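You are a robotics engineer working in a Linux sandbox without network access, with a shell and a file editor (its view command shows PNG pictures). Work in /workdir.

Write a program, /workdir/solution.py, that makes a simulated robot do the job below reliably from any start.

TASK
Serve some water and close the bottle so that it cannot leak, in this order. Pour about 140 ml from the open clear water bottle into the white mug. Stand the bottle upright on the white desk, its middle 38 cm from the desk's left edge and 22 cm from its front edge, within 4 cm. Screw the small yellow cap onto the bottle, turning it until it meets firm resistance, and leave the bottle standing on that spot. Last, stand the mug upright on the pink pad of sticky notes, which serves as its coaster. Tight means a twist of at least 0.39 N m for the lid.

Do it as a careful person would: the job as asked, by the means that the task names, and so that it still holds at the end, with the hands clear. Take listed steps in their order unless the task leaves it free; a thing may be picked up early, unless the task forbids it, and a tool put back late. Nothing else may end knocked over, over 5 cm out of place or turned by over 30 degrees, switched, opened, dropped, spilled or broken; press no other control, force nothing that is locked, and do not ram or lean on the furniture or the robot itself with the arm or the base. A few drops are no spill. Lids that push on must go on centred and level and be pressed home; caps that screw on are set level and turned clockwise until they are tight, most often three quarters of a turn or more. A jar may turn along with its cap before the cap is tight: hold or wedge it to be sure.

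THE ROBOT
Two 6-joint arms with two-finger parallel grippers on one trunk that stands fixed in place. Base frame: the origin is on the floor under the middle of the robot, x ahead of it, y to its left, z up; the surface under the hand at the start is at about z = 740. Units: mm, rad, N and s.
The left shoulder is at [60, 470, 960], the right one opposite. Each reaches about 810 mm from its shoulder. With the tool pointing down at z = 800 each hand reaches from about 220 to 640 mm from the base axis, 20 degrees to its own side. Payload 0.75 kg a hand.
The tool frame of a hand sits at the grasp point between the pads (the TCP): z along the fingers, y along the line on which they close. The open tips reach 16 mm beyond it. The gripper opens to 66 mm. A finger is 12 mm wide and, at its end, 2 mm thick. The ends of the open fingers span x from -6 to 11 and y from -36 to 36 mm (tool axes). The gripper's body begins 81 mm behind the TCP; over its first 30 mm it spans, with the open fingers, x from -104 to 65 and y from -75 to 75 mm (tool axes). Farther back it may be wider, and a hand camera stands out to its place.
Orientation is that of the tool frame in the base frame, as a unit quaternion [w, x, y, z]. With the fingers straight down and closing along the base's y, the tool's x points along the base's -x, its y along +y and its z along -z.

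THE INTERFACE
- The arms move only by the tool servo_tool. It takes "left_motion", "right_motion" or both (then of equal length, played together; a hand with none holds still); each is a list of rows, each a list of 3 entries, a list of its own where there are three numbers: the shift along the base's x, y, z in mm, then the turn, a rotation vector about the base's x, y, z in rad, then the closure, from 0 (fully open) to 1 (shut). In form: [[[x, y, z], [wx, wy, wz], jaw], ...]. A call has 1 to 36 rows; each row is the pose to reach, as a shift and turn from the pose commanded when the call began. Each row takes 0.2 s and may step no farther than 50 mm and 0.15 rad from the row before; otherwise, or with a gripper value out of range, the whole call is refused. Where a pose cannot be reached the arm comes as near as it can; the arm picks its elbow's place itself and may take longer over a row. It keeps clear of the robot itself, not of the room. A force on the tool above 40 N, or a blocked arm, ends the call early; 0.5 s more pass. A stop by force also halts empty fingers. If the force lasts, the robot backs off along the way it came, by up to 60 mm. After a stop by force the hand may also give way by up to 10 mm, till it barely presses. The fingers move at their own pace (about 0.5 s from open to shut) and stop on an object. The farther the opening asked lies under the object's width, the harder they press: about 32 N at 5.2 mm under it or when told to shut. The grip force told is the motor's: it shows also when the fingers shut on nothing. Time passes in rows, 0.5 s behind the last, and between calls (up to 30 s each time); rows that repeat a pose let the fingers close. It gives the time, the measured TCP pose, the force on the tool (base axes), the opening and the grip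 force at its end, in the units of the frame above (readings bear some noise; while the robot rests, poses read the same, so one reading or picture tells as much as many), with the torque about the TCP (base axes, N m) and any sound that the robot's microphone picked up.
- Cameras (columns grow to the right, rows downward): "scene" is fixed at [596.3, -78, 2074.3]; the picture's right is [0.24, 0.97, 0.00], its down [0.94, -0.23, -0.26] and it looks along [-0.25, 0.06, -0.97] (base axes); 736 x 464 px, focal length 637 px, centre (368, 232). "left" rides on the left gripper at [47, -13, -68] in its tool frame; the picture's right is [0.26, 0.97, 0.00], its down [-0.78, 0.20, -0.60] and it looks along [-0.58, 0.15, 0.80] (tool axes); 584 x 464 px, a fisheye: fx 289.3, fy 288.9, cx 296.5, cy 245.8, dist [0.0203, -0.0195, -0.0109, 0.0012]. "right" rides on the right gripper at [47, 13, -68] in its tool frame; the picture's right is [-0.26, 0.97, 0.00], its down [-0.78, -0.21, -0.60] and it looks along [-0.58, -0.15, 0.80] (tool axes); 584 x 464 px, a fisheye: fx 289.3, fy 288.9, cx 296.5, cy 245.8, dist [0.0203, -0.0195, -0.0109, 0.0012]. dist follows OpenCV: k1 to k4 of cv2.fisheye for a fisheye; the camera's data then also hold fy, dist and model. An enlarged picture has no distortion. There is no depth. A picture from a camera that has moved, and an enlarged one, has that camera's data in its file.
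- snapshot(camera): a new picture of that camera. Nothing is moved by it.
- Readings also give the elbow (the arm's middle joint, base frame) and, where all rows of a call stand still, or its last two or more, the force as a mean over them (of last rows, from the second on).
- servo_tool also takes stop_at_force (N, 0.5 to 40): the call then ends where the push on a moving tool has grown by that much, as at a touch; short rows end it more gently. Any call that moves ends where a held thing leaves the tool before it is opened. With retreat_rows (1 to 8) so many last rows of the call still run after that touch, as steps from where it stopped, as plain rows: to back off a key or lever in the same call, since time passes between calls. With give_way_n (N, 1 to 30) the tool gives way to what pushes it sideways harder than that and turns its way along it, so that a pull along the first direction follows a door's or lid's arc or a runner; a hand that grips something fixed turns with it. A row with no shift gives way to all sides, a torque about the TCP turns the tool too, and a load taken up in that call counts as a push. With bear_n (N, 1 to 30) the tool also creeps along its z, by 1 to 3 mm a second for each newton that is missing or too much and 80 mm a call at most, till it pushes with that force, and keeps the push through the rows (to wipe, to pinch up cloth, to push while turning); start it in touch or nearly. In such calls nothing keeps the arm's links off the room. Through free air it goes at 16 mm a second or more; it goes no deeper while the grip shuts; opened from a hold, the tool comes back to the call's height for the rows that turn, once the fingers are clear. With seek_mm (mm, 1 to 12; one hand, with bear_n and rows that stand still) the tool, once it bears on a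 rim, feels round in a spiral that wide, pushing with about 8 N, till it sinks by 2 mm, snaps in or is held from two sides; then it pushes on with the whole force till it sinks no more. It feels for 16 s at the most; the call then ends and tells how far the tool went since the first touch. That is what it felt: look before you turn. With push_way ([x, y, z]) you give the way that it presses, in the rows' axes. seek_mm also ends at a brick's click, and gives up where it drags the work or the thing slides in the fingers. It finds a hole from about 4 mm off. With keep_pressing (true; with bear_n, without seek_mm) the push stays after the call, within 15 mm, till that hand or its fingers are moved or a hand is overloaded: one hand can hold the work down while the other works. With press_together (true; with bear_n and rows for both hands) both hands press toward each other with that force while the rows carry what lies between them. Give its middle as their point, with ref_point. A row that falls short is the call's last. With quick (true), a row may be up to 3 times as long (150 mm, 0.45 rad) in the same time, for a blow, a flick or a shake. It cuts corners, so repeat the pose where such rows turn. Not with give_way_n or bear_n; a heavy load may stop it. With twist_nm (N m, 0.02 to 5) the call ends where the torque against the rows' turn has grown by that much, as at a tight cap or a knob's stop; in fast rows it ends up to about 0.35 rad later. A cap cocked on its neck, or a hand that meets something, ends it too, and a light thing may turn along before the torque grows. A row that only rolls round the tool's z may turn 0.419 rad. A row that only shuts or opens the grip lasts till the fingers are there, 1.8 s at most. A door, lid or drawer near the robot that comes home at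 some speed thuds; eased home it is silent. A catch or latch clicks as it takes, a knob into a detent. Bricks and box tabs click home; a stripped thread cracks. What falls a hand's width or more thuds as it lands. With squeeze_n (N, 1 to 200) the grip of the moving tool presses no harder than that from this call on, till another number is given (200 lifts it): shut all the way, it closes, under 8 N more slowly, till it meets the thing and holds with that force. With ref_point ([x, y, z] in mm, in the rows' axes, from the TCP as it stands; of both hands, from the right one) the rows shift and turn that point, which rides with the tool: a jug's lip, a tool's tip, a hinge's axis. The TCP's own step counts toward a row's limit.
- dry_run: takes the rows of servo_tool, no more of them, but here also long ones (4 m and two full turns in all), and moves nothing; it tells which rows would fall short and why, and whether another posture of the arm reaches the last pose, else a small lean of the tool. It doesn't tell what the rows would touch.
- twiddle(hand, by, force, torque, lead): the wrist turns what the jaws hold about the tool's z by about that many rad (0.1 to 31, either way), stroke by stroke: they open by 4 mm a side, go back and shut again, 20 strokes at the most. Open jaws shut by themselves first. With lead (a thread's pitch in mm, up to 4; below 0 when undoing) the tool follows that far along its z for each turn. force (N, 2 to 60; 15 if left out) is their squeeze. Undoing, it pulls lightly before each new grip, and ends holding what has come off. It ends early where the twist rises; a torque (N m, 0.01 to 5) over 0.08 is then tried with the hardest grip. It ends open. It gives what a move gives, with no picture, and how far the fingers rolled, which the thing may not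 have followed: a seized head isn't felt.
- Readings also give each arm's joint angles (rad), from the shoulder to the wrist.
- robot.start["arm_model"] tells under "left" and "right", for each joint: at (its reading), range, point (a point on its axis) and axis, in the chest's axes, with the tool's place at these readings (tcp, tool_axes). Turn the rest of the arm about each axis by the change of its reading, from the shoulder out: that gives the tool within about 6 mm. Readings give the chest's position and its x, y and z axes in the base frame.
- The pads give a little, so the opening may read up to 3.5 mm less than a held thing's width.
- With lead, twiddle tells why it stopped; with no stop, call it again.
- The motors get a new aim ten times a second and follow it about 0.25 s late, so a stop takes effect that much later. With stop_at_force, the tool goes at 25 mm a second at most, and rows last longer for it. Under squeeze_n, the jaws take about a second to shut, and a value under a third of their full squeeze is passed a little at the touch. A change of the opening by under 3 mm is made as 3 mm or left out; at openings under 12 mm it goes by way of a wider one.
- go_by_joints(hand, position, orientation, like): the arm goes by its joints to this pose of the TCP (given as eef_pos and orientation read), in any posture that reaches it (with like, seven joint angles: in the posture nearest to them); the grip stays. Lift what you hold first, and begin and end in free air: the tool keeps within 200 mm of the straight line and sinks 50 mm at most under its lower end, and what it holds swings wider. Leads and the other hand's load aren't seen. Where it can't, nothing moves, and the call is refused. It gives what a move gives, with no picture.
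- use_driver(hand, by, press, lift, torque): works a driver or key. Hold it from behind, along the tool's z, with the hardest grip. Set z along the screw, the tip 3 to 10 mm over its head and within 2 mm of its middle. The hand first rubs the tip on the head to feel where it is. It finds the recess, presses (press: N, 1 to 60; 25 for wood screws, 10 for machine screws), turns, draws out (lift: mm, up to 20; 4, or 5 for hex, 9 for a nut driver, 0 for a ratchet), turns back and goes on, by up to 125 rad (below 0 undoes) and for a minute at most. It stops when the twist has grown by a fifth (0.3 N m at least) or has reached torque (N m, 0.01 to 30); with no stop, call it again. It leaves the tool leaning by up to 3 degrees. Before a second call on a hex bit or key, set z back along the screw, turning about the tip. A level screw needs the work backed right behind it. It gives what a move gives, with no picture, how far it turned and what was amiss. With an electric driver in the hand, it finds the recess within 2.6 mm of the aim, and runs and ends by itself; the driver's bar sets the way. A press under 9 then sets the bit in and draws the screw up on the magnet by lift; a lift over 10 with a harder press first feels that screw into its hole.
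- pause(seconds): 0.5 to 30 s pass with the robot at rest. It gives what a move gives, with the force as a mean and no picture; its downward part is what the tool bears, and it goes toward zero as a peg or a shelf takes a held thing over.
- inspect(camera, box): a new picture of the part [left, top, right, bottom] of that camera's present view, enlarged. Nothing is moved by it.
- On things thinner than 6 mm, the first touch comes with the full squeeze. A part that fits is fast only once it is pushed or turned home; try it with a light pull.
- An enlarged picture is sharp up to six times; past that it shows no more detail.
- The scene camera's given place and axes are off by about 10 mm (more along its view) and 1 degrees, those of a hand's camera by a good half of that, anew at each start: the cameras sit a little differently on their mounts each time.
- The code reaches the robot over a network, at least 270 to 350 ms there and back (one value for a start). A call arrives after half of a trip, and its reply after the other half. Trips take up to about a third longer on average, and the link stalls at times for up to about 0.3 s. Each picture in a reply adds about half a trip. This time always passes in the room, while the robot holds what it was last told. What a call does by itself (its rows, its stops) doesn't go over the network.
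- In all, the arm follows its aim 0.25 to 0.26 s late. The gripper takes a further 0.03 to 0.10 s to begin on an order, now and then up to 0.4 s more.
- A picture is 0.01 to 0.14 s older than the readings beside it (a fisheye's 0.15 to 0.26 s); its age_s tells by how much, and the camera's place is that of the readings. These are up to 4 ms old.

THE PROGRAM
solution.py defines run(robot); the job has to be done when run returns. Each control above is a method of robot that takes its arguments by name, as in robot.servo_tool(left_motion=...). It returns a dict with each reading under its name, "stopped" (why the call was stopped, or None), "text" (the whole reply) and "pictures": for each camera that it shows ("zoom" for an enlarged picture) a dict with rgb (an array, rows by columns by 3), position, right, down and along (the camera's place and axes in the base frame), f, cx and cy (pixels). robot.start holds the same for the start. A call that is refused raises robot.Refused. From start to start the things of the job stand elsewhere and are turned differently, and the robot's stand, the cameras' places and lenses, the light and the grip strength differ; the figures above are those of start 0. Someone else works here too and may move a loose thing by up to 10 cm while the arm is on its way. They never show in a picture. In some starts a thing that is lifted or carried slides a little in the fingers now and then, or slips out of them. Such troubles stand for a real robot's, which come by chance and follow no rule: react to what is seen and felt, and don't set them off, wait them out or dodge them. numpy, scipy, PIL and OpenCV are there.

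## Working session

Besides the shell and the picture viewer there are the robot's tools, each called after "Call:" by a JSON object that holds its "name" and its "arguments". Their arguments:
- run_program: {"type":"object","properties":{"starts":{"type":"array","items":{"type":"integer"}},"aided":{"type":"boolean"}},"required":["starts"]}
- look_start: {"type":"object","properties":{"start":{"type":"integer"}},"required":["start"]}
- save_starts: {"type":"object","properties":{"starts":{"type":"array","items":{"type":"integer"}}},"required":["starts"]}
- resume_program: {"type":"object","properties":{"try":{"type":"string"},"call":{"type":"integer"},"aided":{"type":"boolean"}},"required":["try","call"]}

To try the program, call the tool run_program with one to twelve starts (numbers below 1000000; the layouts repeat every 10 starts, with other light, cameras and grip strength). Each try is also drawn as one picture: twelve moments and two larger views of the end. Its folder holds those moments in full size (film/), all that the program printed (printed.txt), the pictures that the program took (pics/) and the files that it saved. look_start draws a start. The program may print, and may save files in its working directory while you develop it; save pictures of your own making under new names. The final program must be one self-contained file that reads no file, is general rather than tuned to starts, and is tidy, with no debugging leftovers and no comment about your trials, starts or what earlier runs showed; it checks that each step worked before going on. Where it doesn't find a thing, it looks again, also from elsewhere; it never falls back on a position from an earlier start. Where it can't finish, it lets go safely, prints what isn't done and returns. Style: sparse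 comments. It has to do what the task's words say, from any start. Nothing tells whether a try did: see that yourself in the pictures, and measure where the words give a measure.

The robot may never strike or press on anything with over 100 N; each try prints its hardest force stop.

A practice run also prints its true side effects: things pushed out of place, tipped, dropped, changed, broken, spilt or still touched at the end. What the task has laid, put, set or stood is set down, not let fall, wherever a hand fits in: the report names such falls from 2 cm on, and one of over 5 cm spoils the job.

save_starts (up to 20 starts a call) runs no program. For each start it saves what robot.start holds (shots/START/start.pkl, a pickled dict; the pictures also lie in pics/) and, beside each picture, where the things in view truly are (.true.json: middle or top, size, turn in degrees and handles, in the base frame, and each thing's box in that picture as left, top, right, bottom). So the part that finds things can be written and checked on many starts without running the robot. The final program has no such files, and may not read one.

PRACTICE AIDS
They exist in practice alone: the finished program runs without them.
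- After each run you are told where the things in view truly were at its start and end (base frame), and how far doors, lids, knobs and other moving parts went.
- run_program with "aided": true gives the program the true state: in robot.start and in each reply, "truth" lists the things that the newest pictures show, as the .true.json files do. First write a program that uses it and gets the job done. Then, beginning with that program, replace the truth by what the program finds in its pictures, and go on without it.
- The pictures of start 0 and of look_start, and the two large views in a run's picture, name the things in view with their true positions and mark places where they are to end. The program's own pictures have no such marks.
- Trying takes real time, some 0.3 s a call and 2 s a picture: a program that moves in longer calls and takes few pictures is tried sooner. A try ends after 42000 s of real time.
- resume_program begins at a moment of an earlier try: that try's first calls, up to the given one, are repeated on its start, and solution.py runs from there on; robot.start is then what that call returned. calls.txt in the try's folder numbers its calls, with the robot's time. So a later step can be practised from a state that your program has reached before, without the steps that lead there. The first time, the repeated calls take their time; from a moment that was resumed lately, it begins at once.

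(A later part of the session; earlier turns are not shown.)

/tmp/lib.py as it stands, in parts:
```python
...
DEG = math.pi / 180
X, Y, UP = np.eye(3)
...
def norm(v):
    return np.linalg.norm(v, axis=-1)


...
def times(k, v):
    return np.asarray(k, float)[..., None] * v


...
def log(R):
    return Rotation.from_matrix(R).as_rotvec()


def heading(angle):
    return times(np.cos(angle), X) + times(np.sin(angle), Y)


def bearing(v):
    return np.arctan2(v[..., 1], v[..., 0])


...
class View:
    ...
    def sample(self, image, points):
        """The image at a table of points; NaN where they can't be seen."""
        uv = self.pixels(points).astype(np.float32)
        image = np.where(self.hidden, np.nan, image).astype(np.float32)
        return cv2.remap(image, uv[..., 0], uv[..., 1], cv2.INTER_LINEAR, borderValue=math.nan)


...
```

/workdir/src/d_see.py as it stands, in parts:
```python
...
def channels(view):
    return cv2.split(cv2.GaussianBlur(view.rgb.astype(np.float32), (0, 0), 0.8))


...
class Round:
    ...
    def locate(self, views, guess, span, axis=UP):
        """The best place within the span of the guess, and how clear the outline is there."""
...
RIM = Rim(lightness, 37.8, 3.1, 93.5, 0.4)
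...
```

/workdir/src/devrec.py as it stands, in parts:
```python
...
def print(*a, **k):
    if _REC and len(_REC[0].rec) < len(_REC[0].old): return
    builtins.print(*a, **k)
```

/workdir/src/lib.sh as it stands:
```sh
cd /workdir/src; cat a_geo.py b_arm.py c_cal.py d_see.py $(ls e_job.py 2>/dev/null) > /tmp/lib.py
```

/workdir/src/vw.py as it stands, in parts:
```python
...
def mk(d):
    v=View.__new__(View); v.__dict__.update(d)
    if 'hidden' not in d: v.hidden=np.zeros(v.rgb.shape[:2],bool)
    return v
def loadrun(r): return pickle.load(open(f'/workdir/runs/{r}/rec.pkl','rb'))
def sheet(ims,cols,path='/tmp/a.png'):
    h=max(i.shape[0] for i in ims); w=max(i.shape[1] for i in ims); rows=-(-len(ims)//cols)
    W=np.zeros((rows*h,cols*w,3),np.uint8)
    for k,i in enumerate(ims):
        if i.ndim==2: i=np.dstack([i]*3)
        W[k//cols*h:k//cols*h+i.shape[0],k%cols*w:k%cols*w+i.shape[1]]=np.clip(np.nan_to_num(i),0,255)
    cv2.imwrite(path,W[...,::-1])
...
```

```bash
cd /workdir; ls dev runs; wc -l dev/*; cat dev/e4.py 2>/dev/null | head -150
```

```text
dev:
basic.py
cal1.py
design.py
devrec.py
e1.py
e2.py
e3.py
e4.py
e5.py
e6.py
e7.py
e8.py
e9.py
ebase.py
fit1.py
fit2.py
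jl.py
kin.py
lag.py
mk.sh
p1.py
p2.py
p3.py
p3o.py
p3old.py
sfm.py
sfm_004_start0.pkl
sfm_004_start13.pkl
sfm_004_start25.pkl
t.py
vw.py

runs:
002_start9
003_start0
004_start0
004_start13
004_start25
005_start0
005_start6
006_start0
007_start0
008_start0
009_start0
010_start0
011_start0
012_start0
013_start0
014_start0
015_start0
016_start0
017_start0
018_start0
019_start10
019_start11
019_start12
019_start13
019_start14
019_start15
019_start16
019_start17
019_start18
019_start19
       43 dev/basic.py
       54 dev/cal1.py
       56 dev/design.py
       27 dev/devrec.py
       29 dev/e1.py
       33 dev/e2.py
       52 dev/e3.py
      124 dev/e4.py
       19 dev/e5.py
      174 dev/e6.py
      177 dev/e7.py
      191 dev/e8.py
      202 dev/e9.py
       23 dev/ebase.py
       32 dev/fit1.py
       30 dev/fit2.py
       19 dev/jl.py
       73 dev/kin.py
       23 dev/lag.py
        4 dev/mk.sh
      127 dev/p1.py
      215 dev/p2.py
       64 dev/p3.py
       58 dev/p3o.py
       58 dev/p3old.py
      106 dev/sfm.py
   297451 dev/sfm_004_start0.pkl
   149527 dev/sfm_004_start13.pkl
   207845 dev/sfm_004_start25.pkl
        8 dev/t.py
       23 dev/vw.py
   656867 total

CAMERA = {"left": (np.array([48.7, -11.5, -68.0]), unit([-0.58, 0.15, 0.80])),
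          "right": (np.array([48.7, 12.3, -67.5]), unit([-0.58, -0.15, 0.80]))}

def vantage(arm, target, distance, azimuth, pitch):
    R = tool_axes(azimuth, pitch)
    place, along = CAMERA[arm.side]
    return target - R @ (place + distance * along), R

def survey(robot, L, Rr, V):
    station(L, PARK['left'])
    views = []
    for arm in (Rr, L):
        for spec in SURVEY[arm.side]:
            station(arm, spec)
            arm.call('pause', seconds=0.5)
            views.append(arm.look())
        station(arm, PARK[arm.side])
    ok = calibrate((L, Rr), views)
    print(len(ok), ok.mean(), [a.error / ERROR_SPREAD for a in (L, Rr)])
    V['survey'] = [dump(v) for v in views]
    return views

def run(robot):
    robot = Rec(robot)
    readings = dict(robot.start)
    L, a = Arm(robot, readings, 'left'), Arm(robot, readings, 'right')
    T = {t['name']: t for t in robot.start['truth']}
    V = {}
    def rep(tag, arm, p, R):
        tr = {t['name']: t for t in readings['truth']}
        print(tag, arm.pose()[0] - p, np.degrees(log(arm.pose()[1] @ R.T)), arm.read('contact_force'), arm.read('grip_width'), readings['stopped'], [tr[n] for n in ['water bottle'] if n in tr],
              [l for l in readings['text'].split('\n') if not l.startswith(('left', 'right_', 'right j', 'chest'))])
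    try:
        survey(robot, L, a, V)
        B = np.array(T['water bottle']['centre']); M = np.array(T['mug']['centre']); M[2] = 835
        ring = np.r_[B[:2], 938.]
        az = bearing(B - a.chain.shoulder) - 27 * DEG
        sights = []
        for k, pit in enumerate((62, 30)):
            p, R = vantage(a, ring, (230, 150)[k], az, pit * DEG)
            if k == 0:
                a.swing(a.posture(p + UP * 20, R, [.8, .3, 1.6, 0, 1, 0]))
            a.move(p, R); rep('look', a, p, R)
            v = a.zoom(ring, 35); V[f'ring{k}'] = dump(v)
            sights.append((v, yellow_outline(v, ring, 30)))
        ring, miss = fit_yellow(sights, ring, RING); print('ring', ring, miss)
        desk = ring[2] - 198.4
        foot = np.r_[ring[:2], desk]
        R = tool_axes(az, 20 * DEG)
        p = foot + UP * 165
        a.follow([(p - heading(az) * 70, R), (p, R)]); rep('around', a, p, R)
        for i in range(3):
            a.settle(p, R, tries=1, within=0.3); rep('settle', a, p, R)
        V['around'] = dump(a.look())
        p = foot + UP * 98
        a.move(p, R, step=10); rep('down', a, p, R)
        a.settle(p, R); rep('settle', a, p, R)
        V['down'] = dump(a.look())
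        a.grip(1, rows=6, squeeze_n=18); rep('grip', a, p, R)
        p, R = a.pose()
        a.load = 0.28
        lipdir = heading(az + 90 * DEG); axis = np.cross(UP, lipdir)
        lip = foot + UP * 213 + lipdir * 11
        def pose(th):
            W = rot(axis * th)
            back = 8 + 130 * max(0, 1 - th / (60 * DEG)) ** 1.5
            high = 22 + 190 * max(0, 1 - th / (85 * DEG)) ** 1.5
            return M - lipdir * back + UP * high + W @ (p - lip), W @ R
        a.move(p + UP * 90, R); rep('lift', a, p + UP * 90, R)
        V['lift'] = dump(a.look())
        pl, Rl = vantage(L, M - UP * 20, 260, az + 215 * DEG + 40 * DEG, 90 * DEG)
        L.swing(L.posture(pl, Rl, [.8, .3, 1.6, 0, 1, 0]))
        V['mug_empty'] = dump(L.zoom(M - UP * 20, 60))
        a.follow([pose(t * DEG) for t in range(0, 66, 5)]); rep('65', a, *pose(65 * DEG))
        for t in range(68, 96, 3):
            a.follow([pose((t - k) * DEG) for k in (2, 1, 0)]); rep(str(t), a, *pose(t * DEG))
            V[f'mug{t}'] = dump(L.zoom(M - UP * 5, 60))
            a.call('pause', seconds=2); rep('  pause', a, *pose(t * DEG))
            if t in (80, 89):
                V[f'hand{t}'] = dump(a.look()); V[f'left{t}'] = dump(L.look())
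        a.follow([pose(t * DEG) for t in range(90, 40, -5)])
        V['mug_full'] = dump(L.zoom(M - UP * 20, 45))
        print('NEW', len(robot.rec))
        a.load = 0.14
        G = np.array([418., -80, desk]); 
        a.follow([pose(t * DEG) for t in range(40, -1, -10)] + [(G + (p - foot) + UP * 60, R), (G + (p - foot) + UP * 8, R)]); rep('over', a, G + (p - foot) + UP * 8, R)
        a.move(G + (p - foot) - UP * 1.5, R, step=3); rep('placed', a, G + (p - foot), R)
        a.load = 0
        a.grip(0, rows=4); rep('open', a, G + (p - foot), R)
        a.follow([(G + UP * 170, R), (G + UP * 170 - heading(az) * 80, R)], step=15); rep('away', a, G + UP * 170 - heading(az) * 80, R)
        a.move(G + UP * 300 - heading(az) * 80, R)
        station(a, PARK['right'])
        for k, (azl, pit, d) in enumerate([(-60, 90, 200), (-20, 90, 200), (-90, 90, 200), (-50, 112, 190), (-50, 70, 200), (-40, 125, 170)]):
            try:
                pl, Rl = vantage(L, M - UP * 25, d, azl * DEG, pit * DEG)
                L.move(pl, Rl)
                V[f'full{k}'] = dump(L.zoom(M - UP * 35, 65))
            except Failed as e:
                print(e)
        L.move(L.pose()[0] + UP * 100 + [-50, 80, 0])
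        station(L, PARK['left'])
        # cap
        C = np.r_[T['lid']['centre'][:2], desk + 6.5]
        Rc = tool_axes(60 * DEG, 90 * DEG)
        a.swing(a.posture(C + UP * 290, Rc, [.8, .3, 1.6, 0, 1.3, 0]))
        a.grip(0.25)
        a.move(C + UP * 70, Rc)
        v = a.zoom(C, 28); V['cap'] = dump(v)
        C, miss = fit_yellow([(v, yellow_outline(v, C, 30))], C, CAP, spread=(30, 30, .3)); print('cap', C, miss)
        pc = np.r_[C[:2], desk + 16 + 3]
        a.move(pc + UP * 15, Rc); a.settle(pc + UP * 15, Rc)
        a.move(pc, Rc, step=5); rep('atcap', a, pc, Rc)
        a.settle(pc, Rc); rep('atcap', a, pc, Rc)
        V['cap_open'] = dump(a.look())
        a.grip(1, rows=6, squeeze_n=15); rep('capgrip', a, pc, Rc)
        V['cap_held0'] = dump(a.zoom(C, 28))
        pc, Rc = a.pose()
        a.move(pc + UP * 260, Rc); rep('caplift', a, pc + UP * 260, Rc)
        V['cap_held'] = dump(a.zoom(C + UP * 260, 28))
        print([t for t in readings['truth'] if t['name'] in ('lid',)], C, pc)
        print('END', len(robot.rec))
    finally:
        robot.save(V=V, err={x.side: x.error for x in (L, a)})
```

View /workdir/start0/pics/000_scene.png

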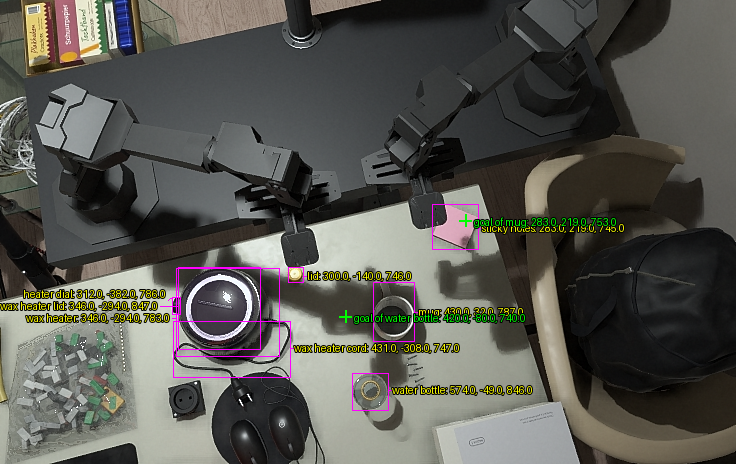

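```bash
cd /workdir; sed -n 120,202p dev/e9.py; cat dev/p3.py; cat runs/017_start0/printed.txt | cut -c1-220 | head -60
```

```text
        a.move(pc + UP * 260, Rc); rep('caplift', a, pc + UP * 260, Rc)
        V['cap_held'] = dump(a.zoom(C + UP * 260, 28))
        print([t for t in readings['truth'] if t['name'] in ('lid',)], C, pc)
        print('END', len(robot.rec))
        def tr(n): return [(t['centre'], t['yaw'], t['tilt']) for t in readings['truth'] if t['name'] == n]
        def txt(): return [l for l in readings['text'].split('\n') if not l.startswith(('left', 'right_', 'right j', 'chest'))]
        ring = np.array([421., -80, desk + 198.4])
        azl = -20 * DEG
        a.move(np.array([330., -380, 1060]), Rc)
        sights = []
        for k, pit in enumerate((55, 30)):
            p, R = vantage(L, ring, (230, 150)[k], azl, pit * DEG)
            if k == 0:
                L.swing(L.posture(p + UP * 20, R, [.8, .3, 1.6, 0, 1, 0]))
            L.move(p, R); rep('look', L, p, R)
            v = L.zoom(ring, 35); V[f'lring{k}'] = dump(v)
            sights.append((v, yellow_outline(v, ring, 30)))
        ring, miss = fit_yellow(sights, ring, RING0); print('ring', ring, miss)
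        foot = np.r_[ring[:2], desk]
        R = tool_axes(azl, 15 * DEG)
        p = foot + UP * 170
        L.follow([(p - heading(azl) * 60, R), (p, R)]); rep('around', L, p, R)
        L.settle(p, R, tries=2)
        p = foot + UP * 105
        L.move(p, R, step=10); rep('down', L, p, R)
        L.settle(p, R); rep('settle', L, p, R)
        L.grip(1, rows=6, squeeze_n=20); rep('grip', L, p, R)
        print('HELD', len(robot.rec))
        def trim(arm, point, within=0.4, tries=4):
            aim, extra = arm.chain.ik(*arm.aim, arm.read_joints()), np.zeros(2)
            for _ in range(tries):
                tip, R = arm.pose()
                miss = R[:, :2].T @ (point - tip)
                print('   trim', miss, R[:, 2] @ (point - tip))
                if norm(miss) < within:
                    break
                q = arm.read_joints()
                _, _, axes, points = arm.chain.frames(arm.joints())
                change = np.linalg.solve(R[:, :2].T @ np.cross(axes[3:5], tip - points[3:5]).T, miss)
                way = np.where(np.abs(change) > 0.06 * DEG, np.sign(change), 0)
                middle, half = arm.friction(q)
                extra = np.where(extra * way > 0, extra, 0)
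                aim[3:5] = q[3:5] + change + middle[3:5] + way * half[3:5] * 0.9 + extra
                arm.send([arm.chain.fk(aim)] * 2)
                extra += (q[3:5] + change - arm.read_joints()[3:5]) * 0.7
        off = np.array([0, 0, 12.3])
        a.move(ring + UP * 60 + [-50, -50, 0], Rc)
        found = []
        for k, azs in enumerate(((-43,), (47, 137))):
            p = ring + UP * 30 + UP * 12.3
            Rc = tool_axes(azs[-1] * DEG, 90 * DEG)
            a.follow([(p, tool_axes(z * DEG, 90 * DEG)) for z in azs], turn=0.14); rep('over', a, p, Rc)
            v = a.zoom(ring + UP * 10, 35); V[f'over{k}'] = dump(v)
            found.append(locate([v], yellowness, lambda s: cylinder_outline(s, RING), ring, (6, 6, 0))); print(found[-1])
        ring = (found[0][0] + found[1][0]) / 2; print('ring', ring)
        Rc = tool_axes(157 * DEG, 90 * DEG)
        p = ring + UP * (14.6 + 6.5 + 2 + 12.3)
        a.move(p, Rc, step=3); trim(a, p); rep('above', a, p, Rc)
        V['above'] = dump(a.zoom(ring + UP * 10, 35)); print(tr('lid'), tr('water bottle'))
        print('ABOVE', len(robot.rec))
        a.move(np.r_[a.pose()[0][:2], p[2] - 11], step=1.5); rep('lower', a, p, Rc)
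        V['lower'] = dump(a.zoom(ring + UP * 10, 35)); print(tr('lid'), tr('water bottle'))
        print('ON', len(robot.rec))
        a.grip(1, squeeze_n=30)
        for k in range(7):
            pt, Rt = a.pose()
            a.follow([(pt - UP * 1.0, rot(-UP * 35 * DEG) @ Rt)], turn=0.08, twist_nm=0.6); rep('turn', a, p, Rc); print(a.read('torque'), np.degrees(a.read_joints()[5]), L.read('torque'))
            V[f'tw{k}'] = dump(a.zoom(ring + UP * 10, 35)); print(tr('lid'), tr('water bottle'))
            if readings['stopped']: break
        print('TURNED', len(robot.rec))
        a.grip(0.3); rep('open', a, p, Rc)
        pt, Rt = a.pose()
        a.follow([(pt, rot(UP * z * DEG) @ Rt) for z in (100, 200)], turn=0.14); rep('back', a, p, Rc)
        V['back'] = dump(a.zoom(ring + UP * 10, 35)); print(tr('lid'), tr('water bottle'))
        a.grip(1, rows=5, squeeze_n=32); rep('shut', a, p, Rc); print(a.read('grip_force'))
        print('REGRIP', len(robot.rec))
        pt, Rt = a.pose()
        for k in range(16):
            a.follow([(pt - UP * 0.1 * k, rot(-UP * 12 * DEG * (k + 1)) @ Rt)], turn=0.05); rep('turn', a, p, Rc); print(a.read('torque'), np.degrees(a.read_joints()[5]), np.degrees(a.chain.ik(*a.aim, a.read_joints())[5]), L.read('torque'))
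            V[f'tx{k}'] = dump(a.zoom(ring + UP * 10, 35)); print(tr('lid'), tr('water bottle'))
            if readings['stopped']: break
    finally:
        robot.save(V=V, err={x.side: x.error for x in (L, a)})


# ---------------------------------------------------------------- seeing

RING = (15.5, 4.6)  # radius and height of the yellow ring on the bottle's neck
CAP = (15.2, 10.5)
RIM = (37.8, 1.55)  # radius of the mug's rim and half its thickness


def circle(n):
    a = np.arange(n) * 2 * math.pi / n
    return np.column_stack([np.cos(a), np.sin(a), np.zeros(n)])


def grid(*axes):
    return np.stack(np.meshgrid(*axes, indexing="ij"), -1)


def channels(view):
    return cv2.split(cv2.GaussianBlur(view.rgb.astype(np.float32), (0, 0), 0.8))


def yellowness(view):
    r, g, b = channels(view)
    return np.clip((np.minimum(r, g) - b - 0.5 * np.maximum(0.7 * r - g, 0)) / (np.maximum(r, g) + 15), 0.15, 0.55) * 6


def lightness(view):
    return np.log(sum(channels(view)) + 20) * 6


def cylinder_outline(sight, shape, axis=UP):
    """Points on the outline of a cylinder seen along the sight, and the way out from each."""
    out = circle(48) @ Rotation.align_vectors([axis], [UP])[0].as_matrix().T
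    away = np.sign(sight @ axis) * (out @ sight)
    points = out * shape[0] - np.sign(away)[:, None] * axis * shape[1] / 2
    along = np.cross(axis, out)
    way = unit(np.cross(along, sight))
    return points, way * np.sign(((points * way).sum(1)))[:, None]


def rim_outline(sight):
    out = circle(60)
    way = unit(np.cross(np.cross(UP, out), sight + out * RIM[0]))
    return np.vstack([out * RIM[0] + way * RIM[1] * k for k in (1, -1)]), np.vstack([way, -way])


def locate(views, image, outline, guess, span):
    """Where within the span of the guess the image is most clearly higher inside the outline than outside."""
    images, best, span = [image(v) for v in views], np.array(guess, float), np.array(span, float)
    step = max(1.0, (np.prod(2 * span + 1) / 12000) ** (1 / np.count_nonzero(span)))
    while True:
        places = best + grid(*[np.arange(-(s // step), s // step + 1) * step for s in span]).reshape(-1, 3)
        score = np.zeros(len(places))
        for view, picture in zip(views, images):
            points, way = outline(best - view.p)
            gap = max(0.8, 0.7 * step, 1.3 * norm(best - view.p) / view.f[0])
            inner, outer = (view.sample(picture, places[:, None] + points + way * gap * k, np.nan) for k in (-1, 1))
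            rise = np.nan_to_num(np.tanh(inner - outer))
            score += np.maximum(rise, -0.3 * rise).mean(1) / len(views)
        best = places[score.argmax()]
        if step < 0.25:
            return best, float(score.max())
        span, step = np.minimum(span, 2.1 * step), step / 2.5
7073 0.6777887742117913 [array([ 1.48, -0.03, -0.19, -1.31,  0.21, -0.83,  0.21, -0.49,  0.22, -0.3 , -0.03,  0.33]), array([-0.68,  0.  , -0.27,  0.34,  1.03,  0.24,  2.01, -0.48,  0.1 , -1.64, -0.84,  1.36])]
ring [569.2  -51.12 942.72] 0.348599982514572
NEW 114
the left hand can't reach [403.  55. 909.]
the left hand can't reach [400.  44. 888.]
cap [ 293.93 -140.74  750.82] 0.36490830106779115
[{'name': 'lid', 'centre': [300.0, -139.0, 1005.0], 'size': [32.0, 32.0, 13.0], 'yaw': -90.0, 'tilt': 0, 'foot_top_z': [998.0, 1011.0]}] [ 293.93 -140.74  750.82] [ 293.64 -140.71  763.14]
END 144
ring [420.24 -78.18 943.2 ] 0.38409649983091754
HELD 155
over [-0.57 -0.4   0.4 ] [-0.05  0.07  0.2 ] [-19.2, -20.0, -8.7] 30.6 None ['time: 275.2']
(array([420.84, -81.34, 943.2 ]), 0.4895274341106415)
over [ 0.81 -1.08  0.13] [-0.11  0.22 -0.2 ] [-16.4, -17.2, -6.5] 30.6 None ['time: 281.8']
(array([420.08, -79.18, 943.2 ]), 0.507404625415802)
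ring [420.46 -80.26 943.2 ]
   trim [0.25 0.88] -1.6946788498135026
   trim [ 0.25 -1.8 ] -1.9741832798606112
   trim [-0.03 -0.08] -2.222538437929373
above [ 0.   -0.08 -2.22] [-0.   -0.1   0.18] [6.5, 5.7, -3.9] 30.6 None ['time: 286.9']
[([425.0, -79.0, 959.0], 7.0, 0)] [([425.0, -80.0, 847.0], 118.0, 0)]
ABOVE 164
lower [ 0.31 -0.74 -8.38] [ 0.16 -0.48  0.27] [15.9, 17.8, 11.9] 30.6 None ['time: 289.7']
[([426.0, -79.0, 953.0], 7.0, 0)] [([425.0, -79.0, 847.0], 118.0, 0)]
ON 166
turn [ 0.01 -0.6  -8.57] [ -0.18  -0.66 -34.5 ] [-3.1, -4.0, 1.4] 30.2 None ['time: 294.7']
[-0.29, 0.16, 0.05] -75.57313317775558 [0.0, 0.09, -0.1]
[([426.0, -79.0, 953.0], -28.0, 0)] [([426.0, -80.0, 847.0], 118.0, 0)]
turn [ 0.94  0.04 -9.17] [ -0.37  -0.53 -69.41] [5.9, 5.8, 6.1] 30.2 None ['time: 297.9']
[-0.18, 0.25, 0.04] -40.79459501331461 [-0.06, 0.14, -0.03]
[([427.0, -78.0, 952.0], -63.0, 1)] [([426.0, -79.0, 847.0], 119.0, 1)]
turn [ 1.1  -0.47 -8.81] [  -0.66   -0.59 -104.  ] [-6.1, -7.6, 0.4] 30.2 None ['time: 301.2']
[-0.42, 0.01, 0.05] -6.41712730546522 [-0.02, -0.26, 0.19]
[([427.0, -79.0, 953.0], -98.0, 1)] [([426.0, -80.0, 848.0], 119.0, 1)]
turn [ 0.89 -0.75 -9.8 ] [  -0.68   -0.45 -138.92] [12.4, 13.0, 6.3] 30.2 None ['time: 304.5']
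[-0.24, -0.02, 0.05] 28.418706638488832 [-0.04, -0.22, 0.26]
[([427.0, -79.0, 952.0], -132.0, 1)] [([426.0, -80.0, 847.0], 118.0, 1)]
turn [  0.69  -1.24 -10.23] [  -0.73   -0.17 -173.54] [3.3, 3.1, 1.0] 30.2 None ['time: 308.6']
[-0.37, -0.07, 0.07] 62.91076590536439 [0.07, 0.15, 0.03]
[([427.0, -80.0, 951.0], -167.0, 1)] [([426.0, -80.0, 847.0], 118.0, 1)]
turn [  0.1   -1.7  -10.64] [  0.67  -0.05 151.53] [-0.7, -0.3, -6.7] 30.2 None ['time: 311.9']
[0.17, -0.25, 0.07] 97.80389562883153 [0.07, -0.08, 0.25]
[([426.0, -81.0, 951.0], 158.0, 0)] [([425.0, -81.0, 847.0], 118.0, 1)]
turn [ -0.21  -1.8  -11.01] [  0.69  -0.32 116.68] [3.0, 2.1, -5.2] 30.2 None ['time: 315.1']
[0.2, -0.14, 0.13] 132.52513801375943 [0.07, -0.04, 0.14]
[([426.0, -81.0, 951.0], 123.0, 0)] [([425.0, -81.0, 847.0], 118.0, 0)]
TURNED 181
```

```bash
cd /workdir; cat dev/p2.py; cat runs/019_start10/printed.txt | cut -c1-200; cat runs/019_start10/calls.txt | head -12 | cut -c1-200
```

```text
# ---------------------------------------------------------------- arms

SAG = np.array([0, -0.195, -0.09, -0.6, -0.65, 0]) * DEG  # per N m
BAND = np.array([0.2, 0.7, 0.4, 0.17, 0.27, 0.27]) * DEG
BAND_PER_NM = np.array([0, 0.06, 0.03, 0.2, 0.1, 0]) * DEG


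class Arm:
    """One arm. Poses are true ones: the readings corrected by the calibration."""

    def __init__(self, robot, readings, side):
        self.robot, self.readings, self.side = robot, readings, side
        self.chain = Chain(robot.start, side)
        self.error = np.zeros(12)  # joint offsets, then the camera's turn and shift on its mount
        self.jaw, self.load = 0.0, 0.0
        self.band, self.trim = BAND.copy(), np.zeros(6)
        self.aim = self.read_pose()

    def call(self, control, **arguments):
        reply = getattr(self.robot, control)(**arguments)
        self.readings.update(reply)
        return reply

    def read(self, name):
        return self.readings[f"{self.side}_{name}"]

    def read_pose(self):
        w, x, y, z = self.read("orientation")
        return np.array(self.read("eef_pos"), float), Rotation.from_quat([x, y, z, w]).as_matrix()

    def read_joints(self):
        return np.array(self.read("joint angles"), float)[JOINTS]

    def joints(self):
        return self.read_joints() + self.error[:6]

    def pose(self):
        q, (p, R) = self.read_joints(), self.read_pose()
        (p0, R0), (p1, R1) = self.chain.fk(q), self.chain.fk(q + self.error[:6])
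        return p1 + R1 @ R0.T @ (p - p0), R1 @ R0.T @ R

    def camera_pose(self, view, error):
        (p0, R0), (p1, R1) = self.chain.fk(view.q), self.chain.fk(view.q + error[:6])
        return p1 + R1 @ (R0.T @ (view.told_p - p0) + error[9:]), R1 @ rot(error[6:9]) @ R0.T @ view.told_R

    def look(self, box=None):
        if box is None:
            picture = self.robot.snapshot(camera=self.side)["pictures"][self.side]
        else:
            picture = self.robot.inspect(camera=self.side, box=[int(v) for v in box])["pictures"]["zoom"]
        view = View(picture)
        view.arm, view.q, view.told_p, view.told_R = self, self.read_joints(), view.p, view.R
        view.p, view.R = self.camera_pose(view, self.error)
        if box is None:
            self.lens = view
        return view

    def zoom(self, point, radius):
        """An enlarged picture of a ball round the point."""
        lens = self.lens
        tool_p, tool_R = self.chain.fk(lens.q + self.error[:6])
        p, R = self.chain.fk(self.joints())
        centre = tool_p + tool_R @ R.T @ (point - p)
        u, v = lens.pixels(centre)
        height, width = lens.rgb.shape[:2]
        half = min(max(lens.f[0] * radius / norm(centre - lens.p), 40), 160)
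        u, v = np.clip(u, half, width - half), np.clip(v, half, height - half)
        return self.look([u - half, v - half, u + half, v + half])

    def posture(self, p, R, seed=None):
        q = self.chain.ik(np.asarray(p, float), R, self.joints() if seed is None else seed)
        if q is None:
            raise Failed(f"the {self.side} hand can't reach {np.round(p)}")
        return q

    def friction(self, q):
        """Middle and half width of the band within which a joint's aim may lie without moving it."""
        p, R, axes, points = self.chain.frames(q)
        torque = np.zeros(6)
        for place, mass, n in (((points[1] + points[2]) / 2, 0.8, 2), ((points[2] + points[4]) / 2, 0.75, 3),
                               (points[4] + R[:, 2] * 70, 0.85, 6), (p, self.load, 6)):
            torque[:n] += (axes[:n] * np.cross(place - points[:n], -0.0098 * mass * UP)).sum(1)
        return SAG * torque + self.trim, self.band + BAND_PER_NM * np.abs(torque)

    def swing(self, q):
        """Goes by the joints, through free air."""
        before, q = self.read_joints(), q - self.error[:6]
        middle, half = self.friction(q)
        q = np.clip(q + middle + half * np.sign(q - before), self.chain.low, self.chain.high)
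        p, R = self.chain.fk(q)
        x, y, z, w = Rotation.from_matrix(R).as_quat()
        reply = self.call("go_by_joints", hand=self.side, position=p.tolist(), orientation=[w, x, y, z],
                          like=np.insert(q, 2, 0.0).tolist())
        self.aim = self.read_pose() if reply["stopped"] else (p, R)
        return reply

    def send(self, aims, **options):
        """Plays poses, given as they would be read; ends at a stop."""
        for first in range(0, len(aims), 36):
            part = aims[first:first + 36]
            rows = [[(p - self.aim[0]).tolist(), log(R @ self.aim[1].T).tolist(), self.jaw] for p, R in part]
            reply = self.call("servo_tool", **{f"{self.side}_motion": rows}, **options)
            self.aim = self.read_pose() if reply["stopped"] else part[-1]
            if reply["stopped"]:
                break
        return reply

    def follow(self, poses, step=20.0, turn=0.1, **options):
        """Goes straight through the poses, with each joint's aim leading by its friction."""
        path, last = [self.joints()], self.pose()
        for p, R in poses:
            d, w = p - last[0], log(R @ last[1].T)
            n = max(1, math.ceil(norm(d) / step), math.ceil(norm(w) / turn))
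            for i in range(1, n + 1):
                path.append(self.posture(last[0] + d * i / n, rot(w * i / n) @ last[1], path[-1]))
            last = p, R
        path = np.array(path) - self.error[:6]
        way, aims, previous = np.zeros(6), [], self.aim
        for i, q in enumerate(path):
            change = path[max(i, 1)] - path[max(i, 1) - 1]
            way = np.where(np.abs(change) > 0.03 * DEG, np.sign(change), way)
            middle, half = self.friction(q)
            p, R = self.chain.fk(q + middle + way * half * (1 if i else 0.7))
            d, w = p - previous[0], log(R @ previous[1].T)
            n = max(1, math.ceil(norm(d) / 45), math.ceil(norm(w) / 0.14))
            aims += [(previous[0] + d * k / n, rot(w * k / n) @ previous[1]) for k in range(1, n + 1)]
            previous = p, R
        return self.send(aims, **options)

    def move(self, p, R=None, **options):
        return self.follow([(np.asarray(p, float), self.pose()[1] if R is None else R)], **options)

    def settle(self, p, R, within=1.0, tries=5):
        """Creeps to a pose close by, joint by joint."""
        goal = self.posture(p, R) - self.error[:6]
        extra = np.zeros(6)
        for _ in range(tries):
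            if norm(self.pose()[0] - p) < within:
                break
            q = self.read_joints()
            way = np.where(np.abs(goal - q) > 0.07 * DEG, np.sign(goal - q), 0)
            middle, half = self.friction(q)
            extra = np.where(extra * way > 0, extra, 0)
            self.send([self.chain.fk(np.where(way, goal, q) + middle + way * half * 0.85 + extra)] * 2)
            extra += np.where(way, goal - self.read_joints(), 0) + way * 0.03 * DEG
        return norm(self.pose()[0] - p)

    def grip(self, jaw, rows=3, **options):
        self.jaw = float(jaw)
        self.send([self.aim] * rows, **options)
        return self.read("grip_width")


# ---------------------------------------------------------------- calibration

# Places (mm) and azimuth, pitch and roll (degrees) from which the hands survey the desk.
SURVEY = {
    "right": [(300, -200, 1130, 10, 50, -10), (290, 20, 1110, 40, 50, -30), (390, -10, 1080, 30, 70, -40),
              (470, -220, 1070, 70, 90, 0), (440, -170, 1120, 80, 50, 10), (290, -120, 1060, 80, 50, 10),
              (330, -160, 1080, 90, 50, 100), (480, -50, 1080, 10, 50, 100), (290, -30, 1080, -30, 90, 0)],
    "left": [(430, 70, 1110, -20, 70, -80), (310, 80, 1070, -10, 50, 10), (280, 230, 1100, -40, 50, -40),
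             (290, 80, 1130, -100, 50, -70), (330, 30, 1050, -70, 90, 0), (440, 0, 1100, -10, 50, 100),
             (430, 210, 1070, -80, 50, 60), (300, 150, 1070, -60, 50, 50), (470, 230, 1100, -70, 50, -30)],
}
PARK = {"right": (300, -480, 1130, 0, 90, 0), "left": (270, 340, 1130, -30, 90, 0)}
ERROR_SPREAD = np.r_[np.array([1, 0.7, 0.8, 2.5, 2.5, 2.5, 0.6, 0.6, 0.6]) * DEG, 6, 6, 6]


def station(arm, spec):
    arm.swing(arm.posture(spec[:3], tool_axes(*np.array(spec[3:]) * DEG), [0.9, 0.2, 1.4, 0, 1, 0]))


def features(view):
    grey = cv2.cvtColor(view.rgb, cv2.COLOR_RGB2GRAY)
    keys, codes = cv2.SIFT_create(1500, contrastThreshold=0.02).detectAndCompute(grey, None)
    return view.own_rays(np.array([k.pt for k in keys]) - 0.25), np.sqrt(codes / codes.sum(1, keepdims=True))


def matches(a, b):
    likeness = a[1] @ b[1].T
    best, top = likeness.argmax(1), np.partition(likeness, -2, axis=1)[:, -2:]
    sure = (1 - top[:, 1] < 0.56 * (1 - top[:, 0])) & (likeness.argmax(0)[best] == np.arange(len(best)))
    pairs = np.hstack([a[0][sure], b[0][best[sure]]])
    return pairs[np.linalg.norm(pairs[:, :3] - pairs[:, 3:], axis=1) > 0.015]


def calibrate(arms, views):
    """Fits joint offsets and camera mounts so that the rays to features shared by two views meet."""
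    found = [features(v) for v in views]
    pairs = [(i, j, matches(found[i], found[j])) for i, j in itertools.combinations(range(len(views)), 2)
             if norm(views[i].told_p - views[j].told_p) > 30]
    data = np.vstack([np.c_[np.tile([i, j], (len(m), 1)), m] for i, j, m in pairs if len(m) >= 10])
    first, second = data[:, :2].T.astype(int)

    def misses(x):
        errors = dict(zip(arms, x.reshape(2, 12) * ERROR_SPREAD))
        p, R = map(np.array, zip(*[v.arm.camera_pose(v, errors[v.arm]) for v in views]))
        a, b = np.einsum("nij,nj->ni", R[first], data[:, 2:5]), np.einsum("nij,nj->ni", R[second], data[:, 5:])
        base = unit(p[first] - p[second])
        ta, tb = np.cross(base, a), np.cross(base, b)
        return (ta * b).sum(1) / np.sqrt((ta ** 2).sum(1) + (tb ** 2).sum(1))

    x = np.zeros(24)
    for scale in np.r_[np.geomspace(0.06, 0.002, 14), [0.002] * 5]:
        miss = misses(x)
        J = np.column_stack([(misses(x + d) - miss) / 1e-3 for d in np.eye(24) * 1e-3])
        weight = 1 / (2 * scale * (1 + (miss / scale) ** 2)) ** 2
        x -= np.linalg.solve(J.T @ (J * weight[:, None]) + np.eye(24), J.T @ (weight * miss) + x)
    for arm, error in zip(arms, x.reshape(2, 12) * ERROR_SPREAD):
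        arm.error = error
    for view in views:
        view.p, view.R = view.arm.camera_pose(view, view.arm.error)
    return np.abs(misses(x)) < 0.004
right [ 0.3 -0.1  6.7] [ 0.64 -0.01  0.96] 6.7
right [-1.6 -0.9  8.8] [1.11 0.39 0.97] 10.4
right [-2.  -2.6  9.3] [0.94 0.51 0.67] 14.0
right [-1.3 -1.3  5.2] [0.65 0.87 0.21] 17.4
right [ 1.1 -1.4  7. ] [0.57 0.56 0.36] 20.8
right [ 0.5 -1.4  6.7] [0.59 0.76 0.26] 24.4
right [ 0.1 -0.8  6.9] [ 0.72 -0.23 -0.48] 30.1
right [-2.  -1.1  9.8] [-0.18 -0.8  -0.46] 35.1
right [-1.3  0.3  8.7] [ 0.73 -1.26  0.2 ] 40.1
left [ 0.8 -0.7 10. ] [-0.44 -1.6   0.25] 49.5
left [-1.   1.5  7.9] [-0.95 -0.08 -0.82] 54.1
left [0.1 0.6 8.4] [-1.04 -0.95 -0.31] 58.1
left [-1.3 -0.9  7.8] [-1.32  0.35  0.37] 61.9
left [-0.6  1.   9.1] [-1.03  0.72 -0.05] 66.1
left [-2.1  4.6 21.7] [-1.1   0.94 -0.61] 70.3
left [-1.   1.1  8.6] [ 0.44  1.06 -0.59] 75.3
left [-0.2  1.3  9. ] [-0.15  0.76 -0.79] 78.8
left [-0.9  0.1  8.5] [-1.29  0.12 -0.28] 82.6
(np.float64(0.7627476453393959), 6158) [array([ 1.51,  0.13, -0.25, -1.33,  0.22, -0.97,  0.18,  0.22,  0.26, -1.44,  0.14,  0.5 ]), array([-0.66, -0.12, -0.16,  0.35,  1.03,  0.45, -0.25,  0.31,  0.0
1 3.5 s servo_tool
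2 6.7 s servo_tool
3 7.0 s snapshot
4 10.4 s servo_tool
5 10.7 s snapshot
6 14.0 s servo_tool
7 14.3 s snapshot
8 17.4 s servo_tool
9 17.7 s snapshot
10 20.8 s servo_tool
11 21.1 s snapshot
12 24.4 s servo_tool
```

```bash
cd /workdir; sh src/lib.sh; cat > /tmp/w1.py <<'EOF'
import sys; sys.path.insert(0,'/workdir/src')
from vw import *
d=loadrun('008_start0'); V=d['V']; print(list(V))
print({k:(np.degrees(np.array(v['range'])).round() ) for k,v in d['start']['arm_model'].items()})
ims=[]
for k in ['mug_empty','mug74','mug77','mug80','mug83','mug86','mug89','mug92','mug_full']:
    ims.append(cv2.resize(V[k]['rgb'],(360,360)))
sheet(ims,5)
print(V['mug80']['rgb'].shape)
print([ (t['name'],t['centre'],t['size']) for t in d['start']['truth']])
EOF
python3 /tmp/w1.py
```

```text
['survey', 'ring0', 'ring1', 'around', 'down', 'lift', 'mug_empty', 'mug68', 'mug71', 'mug74', 'mug77', 'mug80', 'hand80', 'left80', 'mug83', 'mug86', 'mug89', 'hand89', 'left89', 'mug92', 'mug95', 'mug_full', 'full0', 'full1', 'full2', 'full4', 'cap', 'cap_open', 'cap_held0', 'cap_held']
{'left': array([[-175.,  175.],
       [-104.,   70.],
       [   0.,    0.],
       [   2.,  178.],
       [-175.,  175.],
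       [-105.,  126.],
       [-175.,  175.]]), 'right': array([[-175.,  175.],
       [-104.,   70.],
       [   0.,    0.],
       [   2.,  178.],
       [-175.,  175.],
       [-105.,  126.],
       [-175.,  175.]])}
(584, 584, 3)Traceback (most recent call last):
  File "/tmp/w1.py", line 10, in <module>
    print([ (t['name'],t['centre'],t['size']) for t in d['start']['truth']])
                       ~^^^^^^^^^^
KeyError: 'centre'
```

View /tmp/a.png

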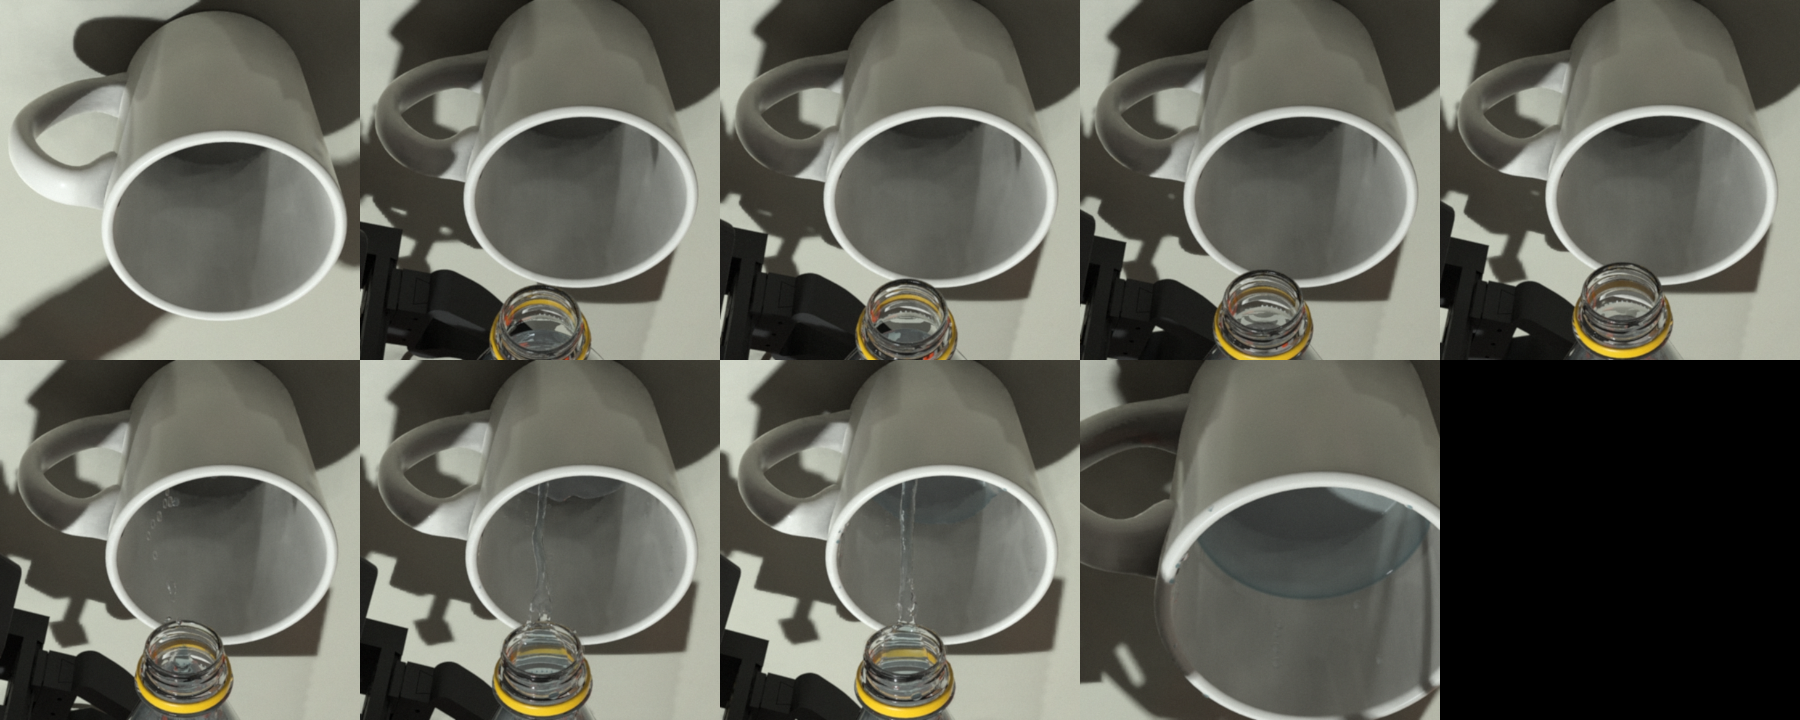

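```bash
cd /workdir/src; cat >> d_see.py <<'EOF'


def water_line(view, rim):
    """How far under the rim the mug's far wall turns bluish, and how strongly."""
    depths = np.arange(10, 90, 0.5)[:, None]
    wall = rim + heading(bearing(rim - view.p) + np.linspace(-50, 50, 61) * DEG) * 35.3 - times(depths, UP)
    over_rim = wall + times(depths / (view.p[2] - wall[..., 2]), view.p - wall)
    r, g, b = channels(view)
    tint = view.sample(np.log((g + b) / 2 + 2) - np.log(r + 2), wall)
    tint[norm(over_rim - rim) > 33.5] = np.nan
    step = ndimage.correlate1d(tint, np.r_[-np.ones(4), 0, np.ones(4)] / 4, axis=0, mode="nearest")
    step = np.ma.median(np.ma.masked_invalid(step), axis=1).filled(0) * (np.isfinite(step).sum(1) > 12)
    return depths[step.argmax(), 0], step.max()
EOF
sh lib.sh; cat > /tmp/w1.py <<'EOF'
import sys; sys.path.insert(0,'/workdir/src')
from vw import *
d=loadrun('008_start0'); V=d['V']
for k in ['mug_empty','mug74','mug77','mug80','mug83','mug86','mug89','mug92','mug95','mug_full','full0','full1','full2','full4']:
    v=mk(V[k]); t=time.time()
    rim,s=RIM.locate([v],[447,32,836],(12,12,8)); t1=time.time()
    print(k,rim,round(s,2),water_line(v,rim),round(t1-t,2),round(time.time()-t1,2), np.degrees(np.arctan2(norm((rim-v.p)[:2]),(v.p-rim)[2])), norm(v.p-rim))
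EOF
python3 /tmp/w1.py
```

```text
mug_empty [444.16  30.44 838.04] 0.96 (np.float64(17.0), np.float32(0.0023705335)) 0.25 0.0 40.73993088270797 242.21534142966067
mug74 [444.24  29.96 837.36] 0.97 (np.float64(25.0), np.float32(0.002591249)) 0.19 0.0 40.701931402388915 242.99980406437462
mug77 [444.24  30.12 837.28] 0.96 (np.float64(83.5), np.float32(0.0026508966)) 0.17 0.0 40.66233386113592 242.96095029146127
mug80 [444.16  30.28 837.28] 0.96 (np.float64(52.0), np.float32(0.0016827881)) 0.15 0.0 40.61484280673073 242.91968892320773
mug83 [444.6   29.8  836.64] 0.96 (np.float64(88.5), np.float32(0.0025438676)) 0.15 0.0 40.62216812395815 243.78952042306184
mug86 [444.   30.4 838.4] 0.94 (np.float64(79.5), np.float32(0.003738225)) 0.15 0.0 40.758307689734615 241.96458082728537
mug89 [444.4   30.04 837.44] 0.93 (np.float64(86.0), np.float32(0.018162236)) 0.15 0.0 40.693257474914596 242.99432962970113
mug92 [444.    30.24 838.08] 0.94 (np.float64(68.5), np.float32(0.05516756)) 0.14 0.0 40.71322683292219 242.2211775038904
mug95 [444.56  29.72 836.56] 0.94 (np.float64(52.5), np.float32(0.046523936)) 0.16 0.0 40.59844513373463 243.8066811827503
mug_full [443.6   29.92 837.64] 0.61 (np.float64(47.5), np.float32(0.09610472)) 0.16 0.0 40.67894217244381 242.67674712697234
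full0 [444.32  30.84 838.08] 0.79 (np.float64(47.5), np.float32(0.10716648)) 0.16 0.0 44.534010998256676 182.48082237573803
full1 [449.72  29.24 832.68] 0.67 (np.float64(48.0), np.float32(0.08010545)) 0.16 0.0 45.437246478236325 194.27705841003515
full2 [444.16  30.84 838.  ] 0.79 (np.float64(47.5), np.float32(0.09858003)) 0.14 0.0 43.591356607292504 179.73008953085758
full4 [444.   31.4 838. ] 0.96 (np.float64(34.5), np.float32(0.0019738842)) 0.15 0.0 65.39028924099213 194.0226255741902
```

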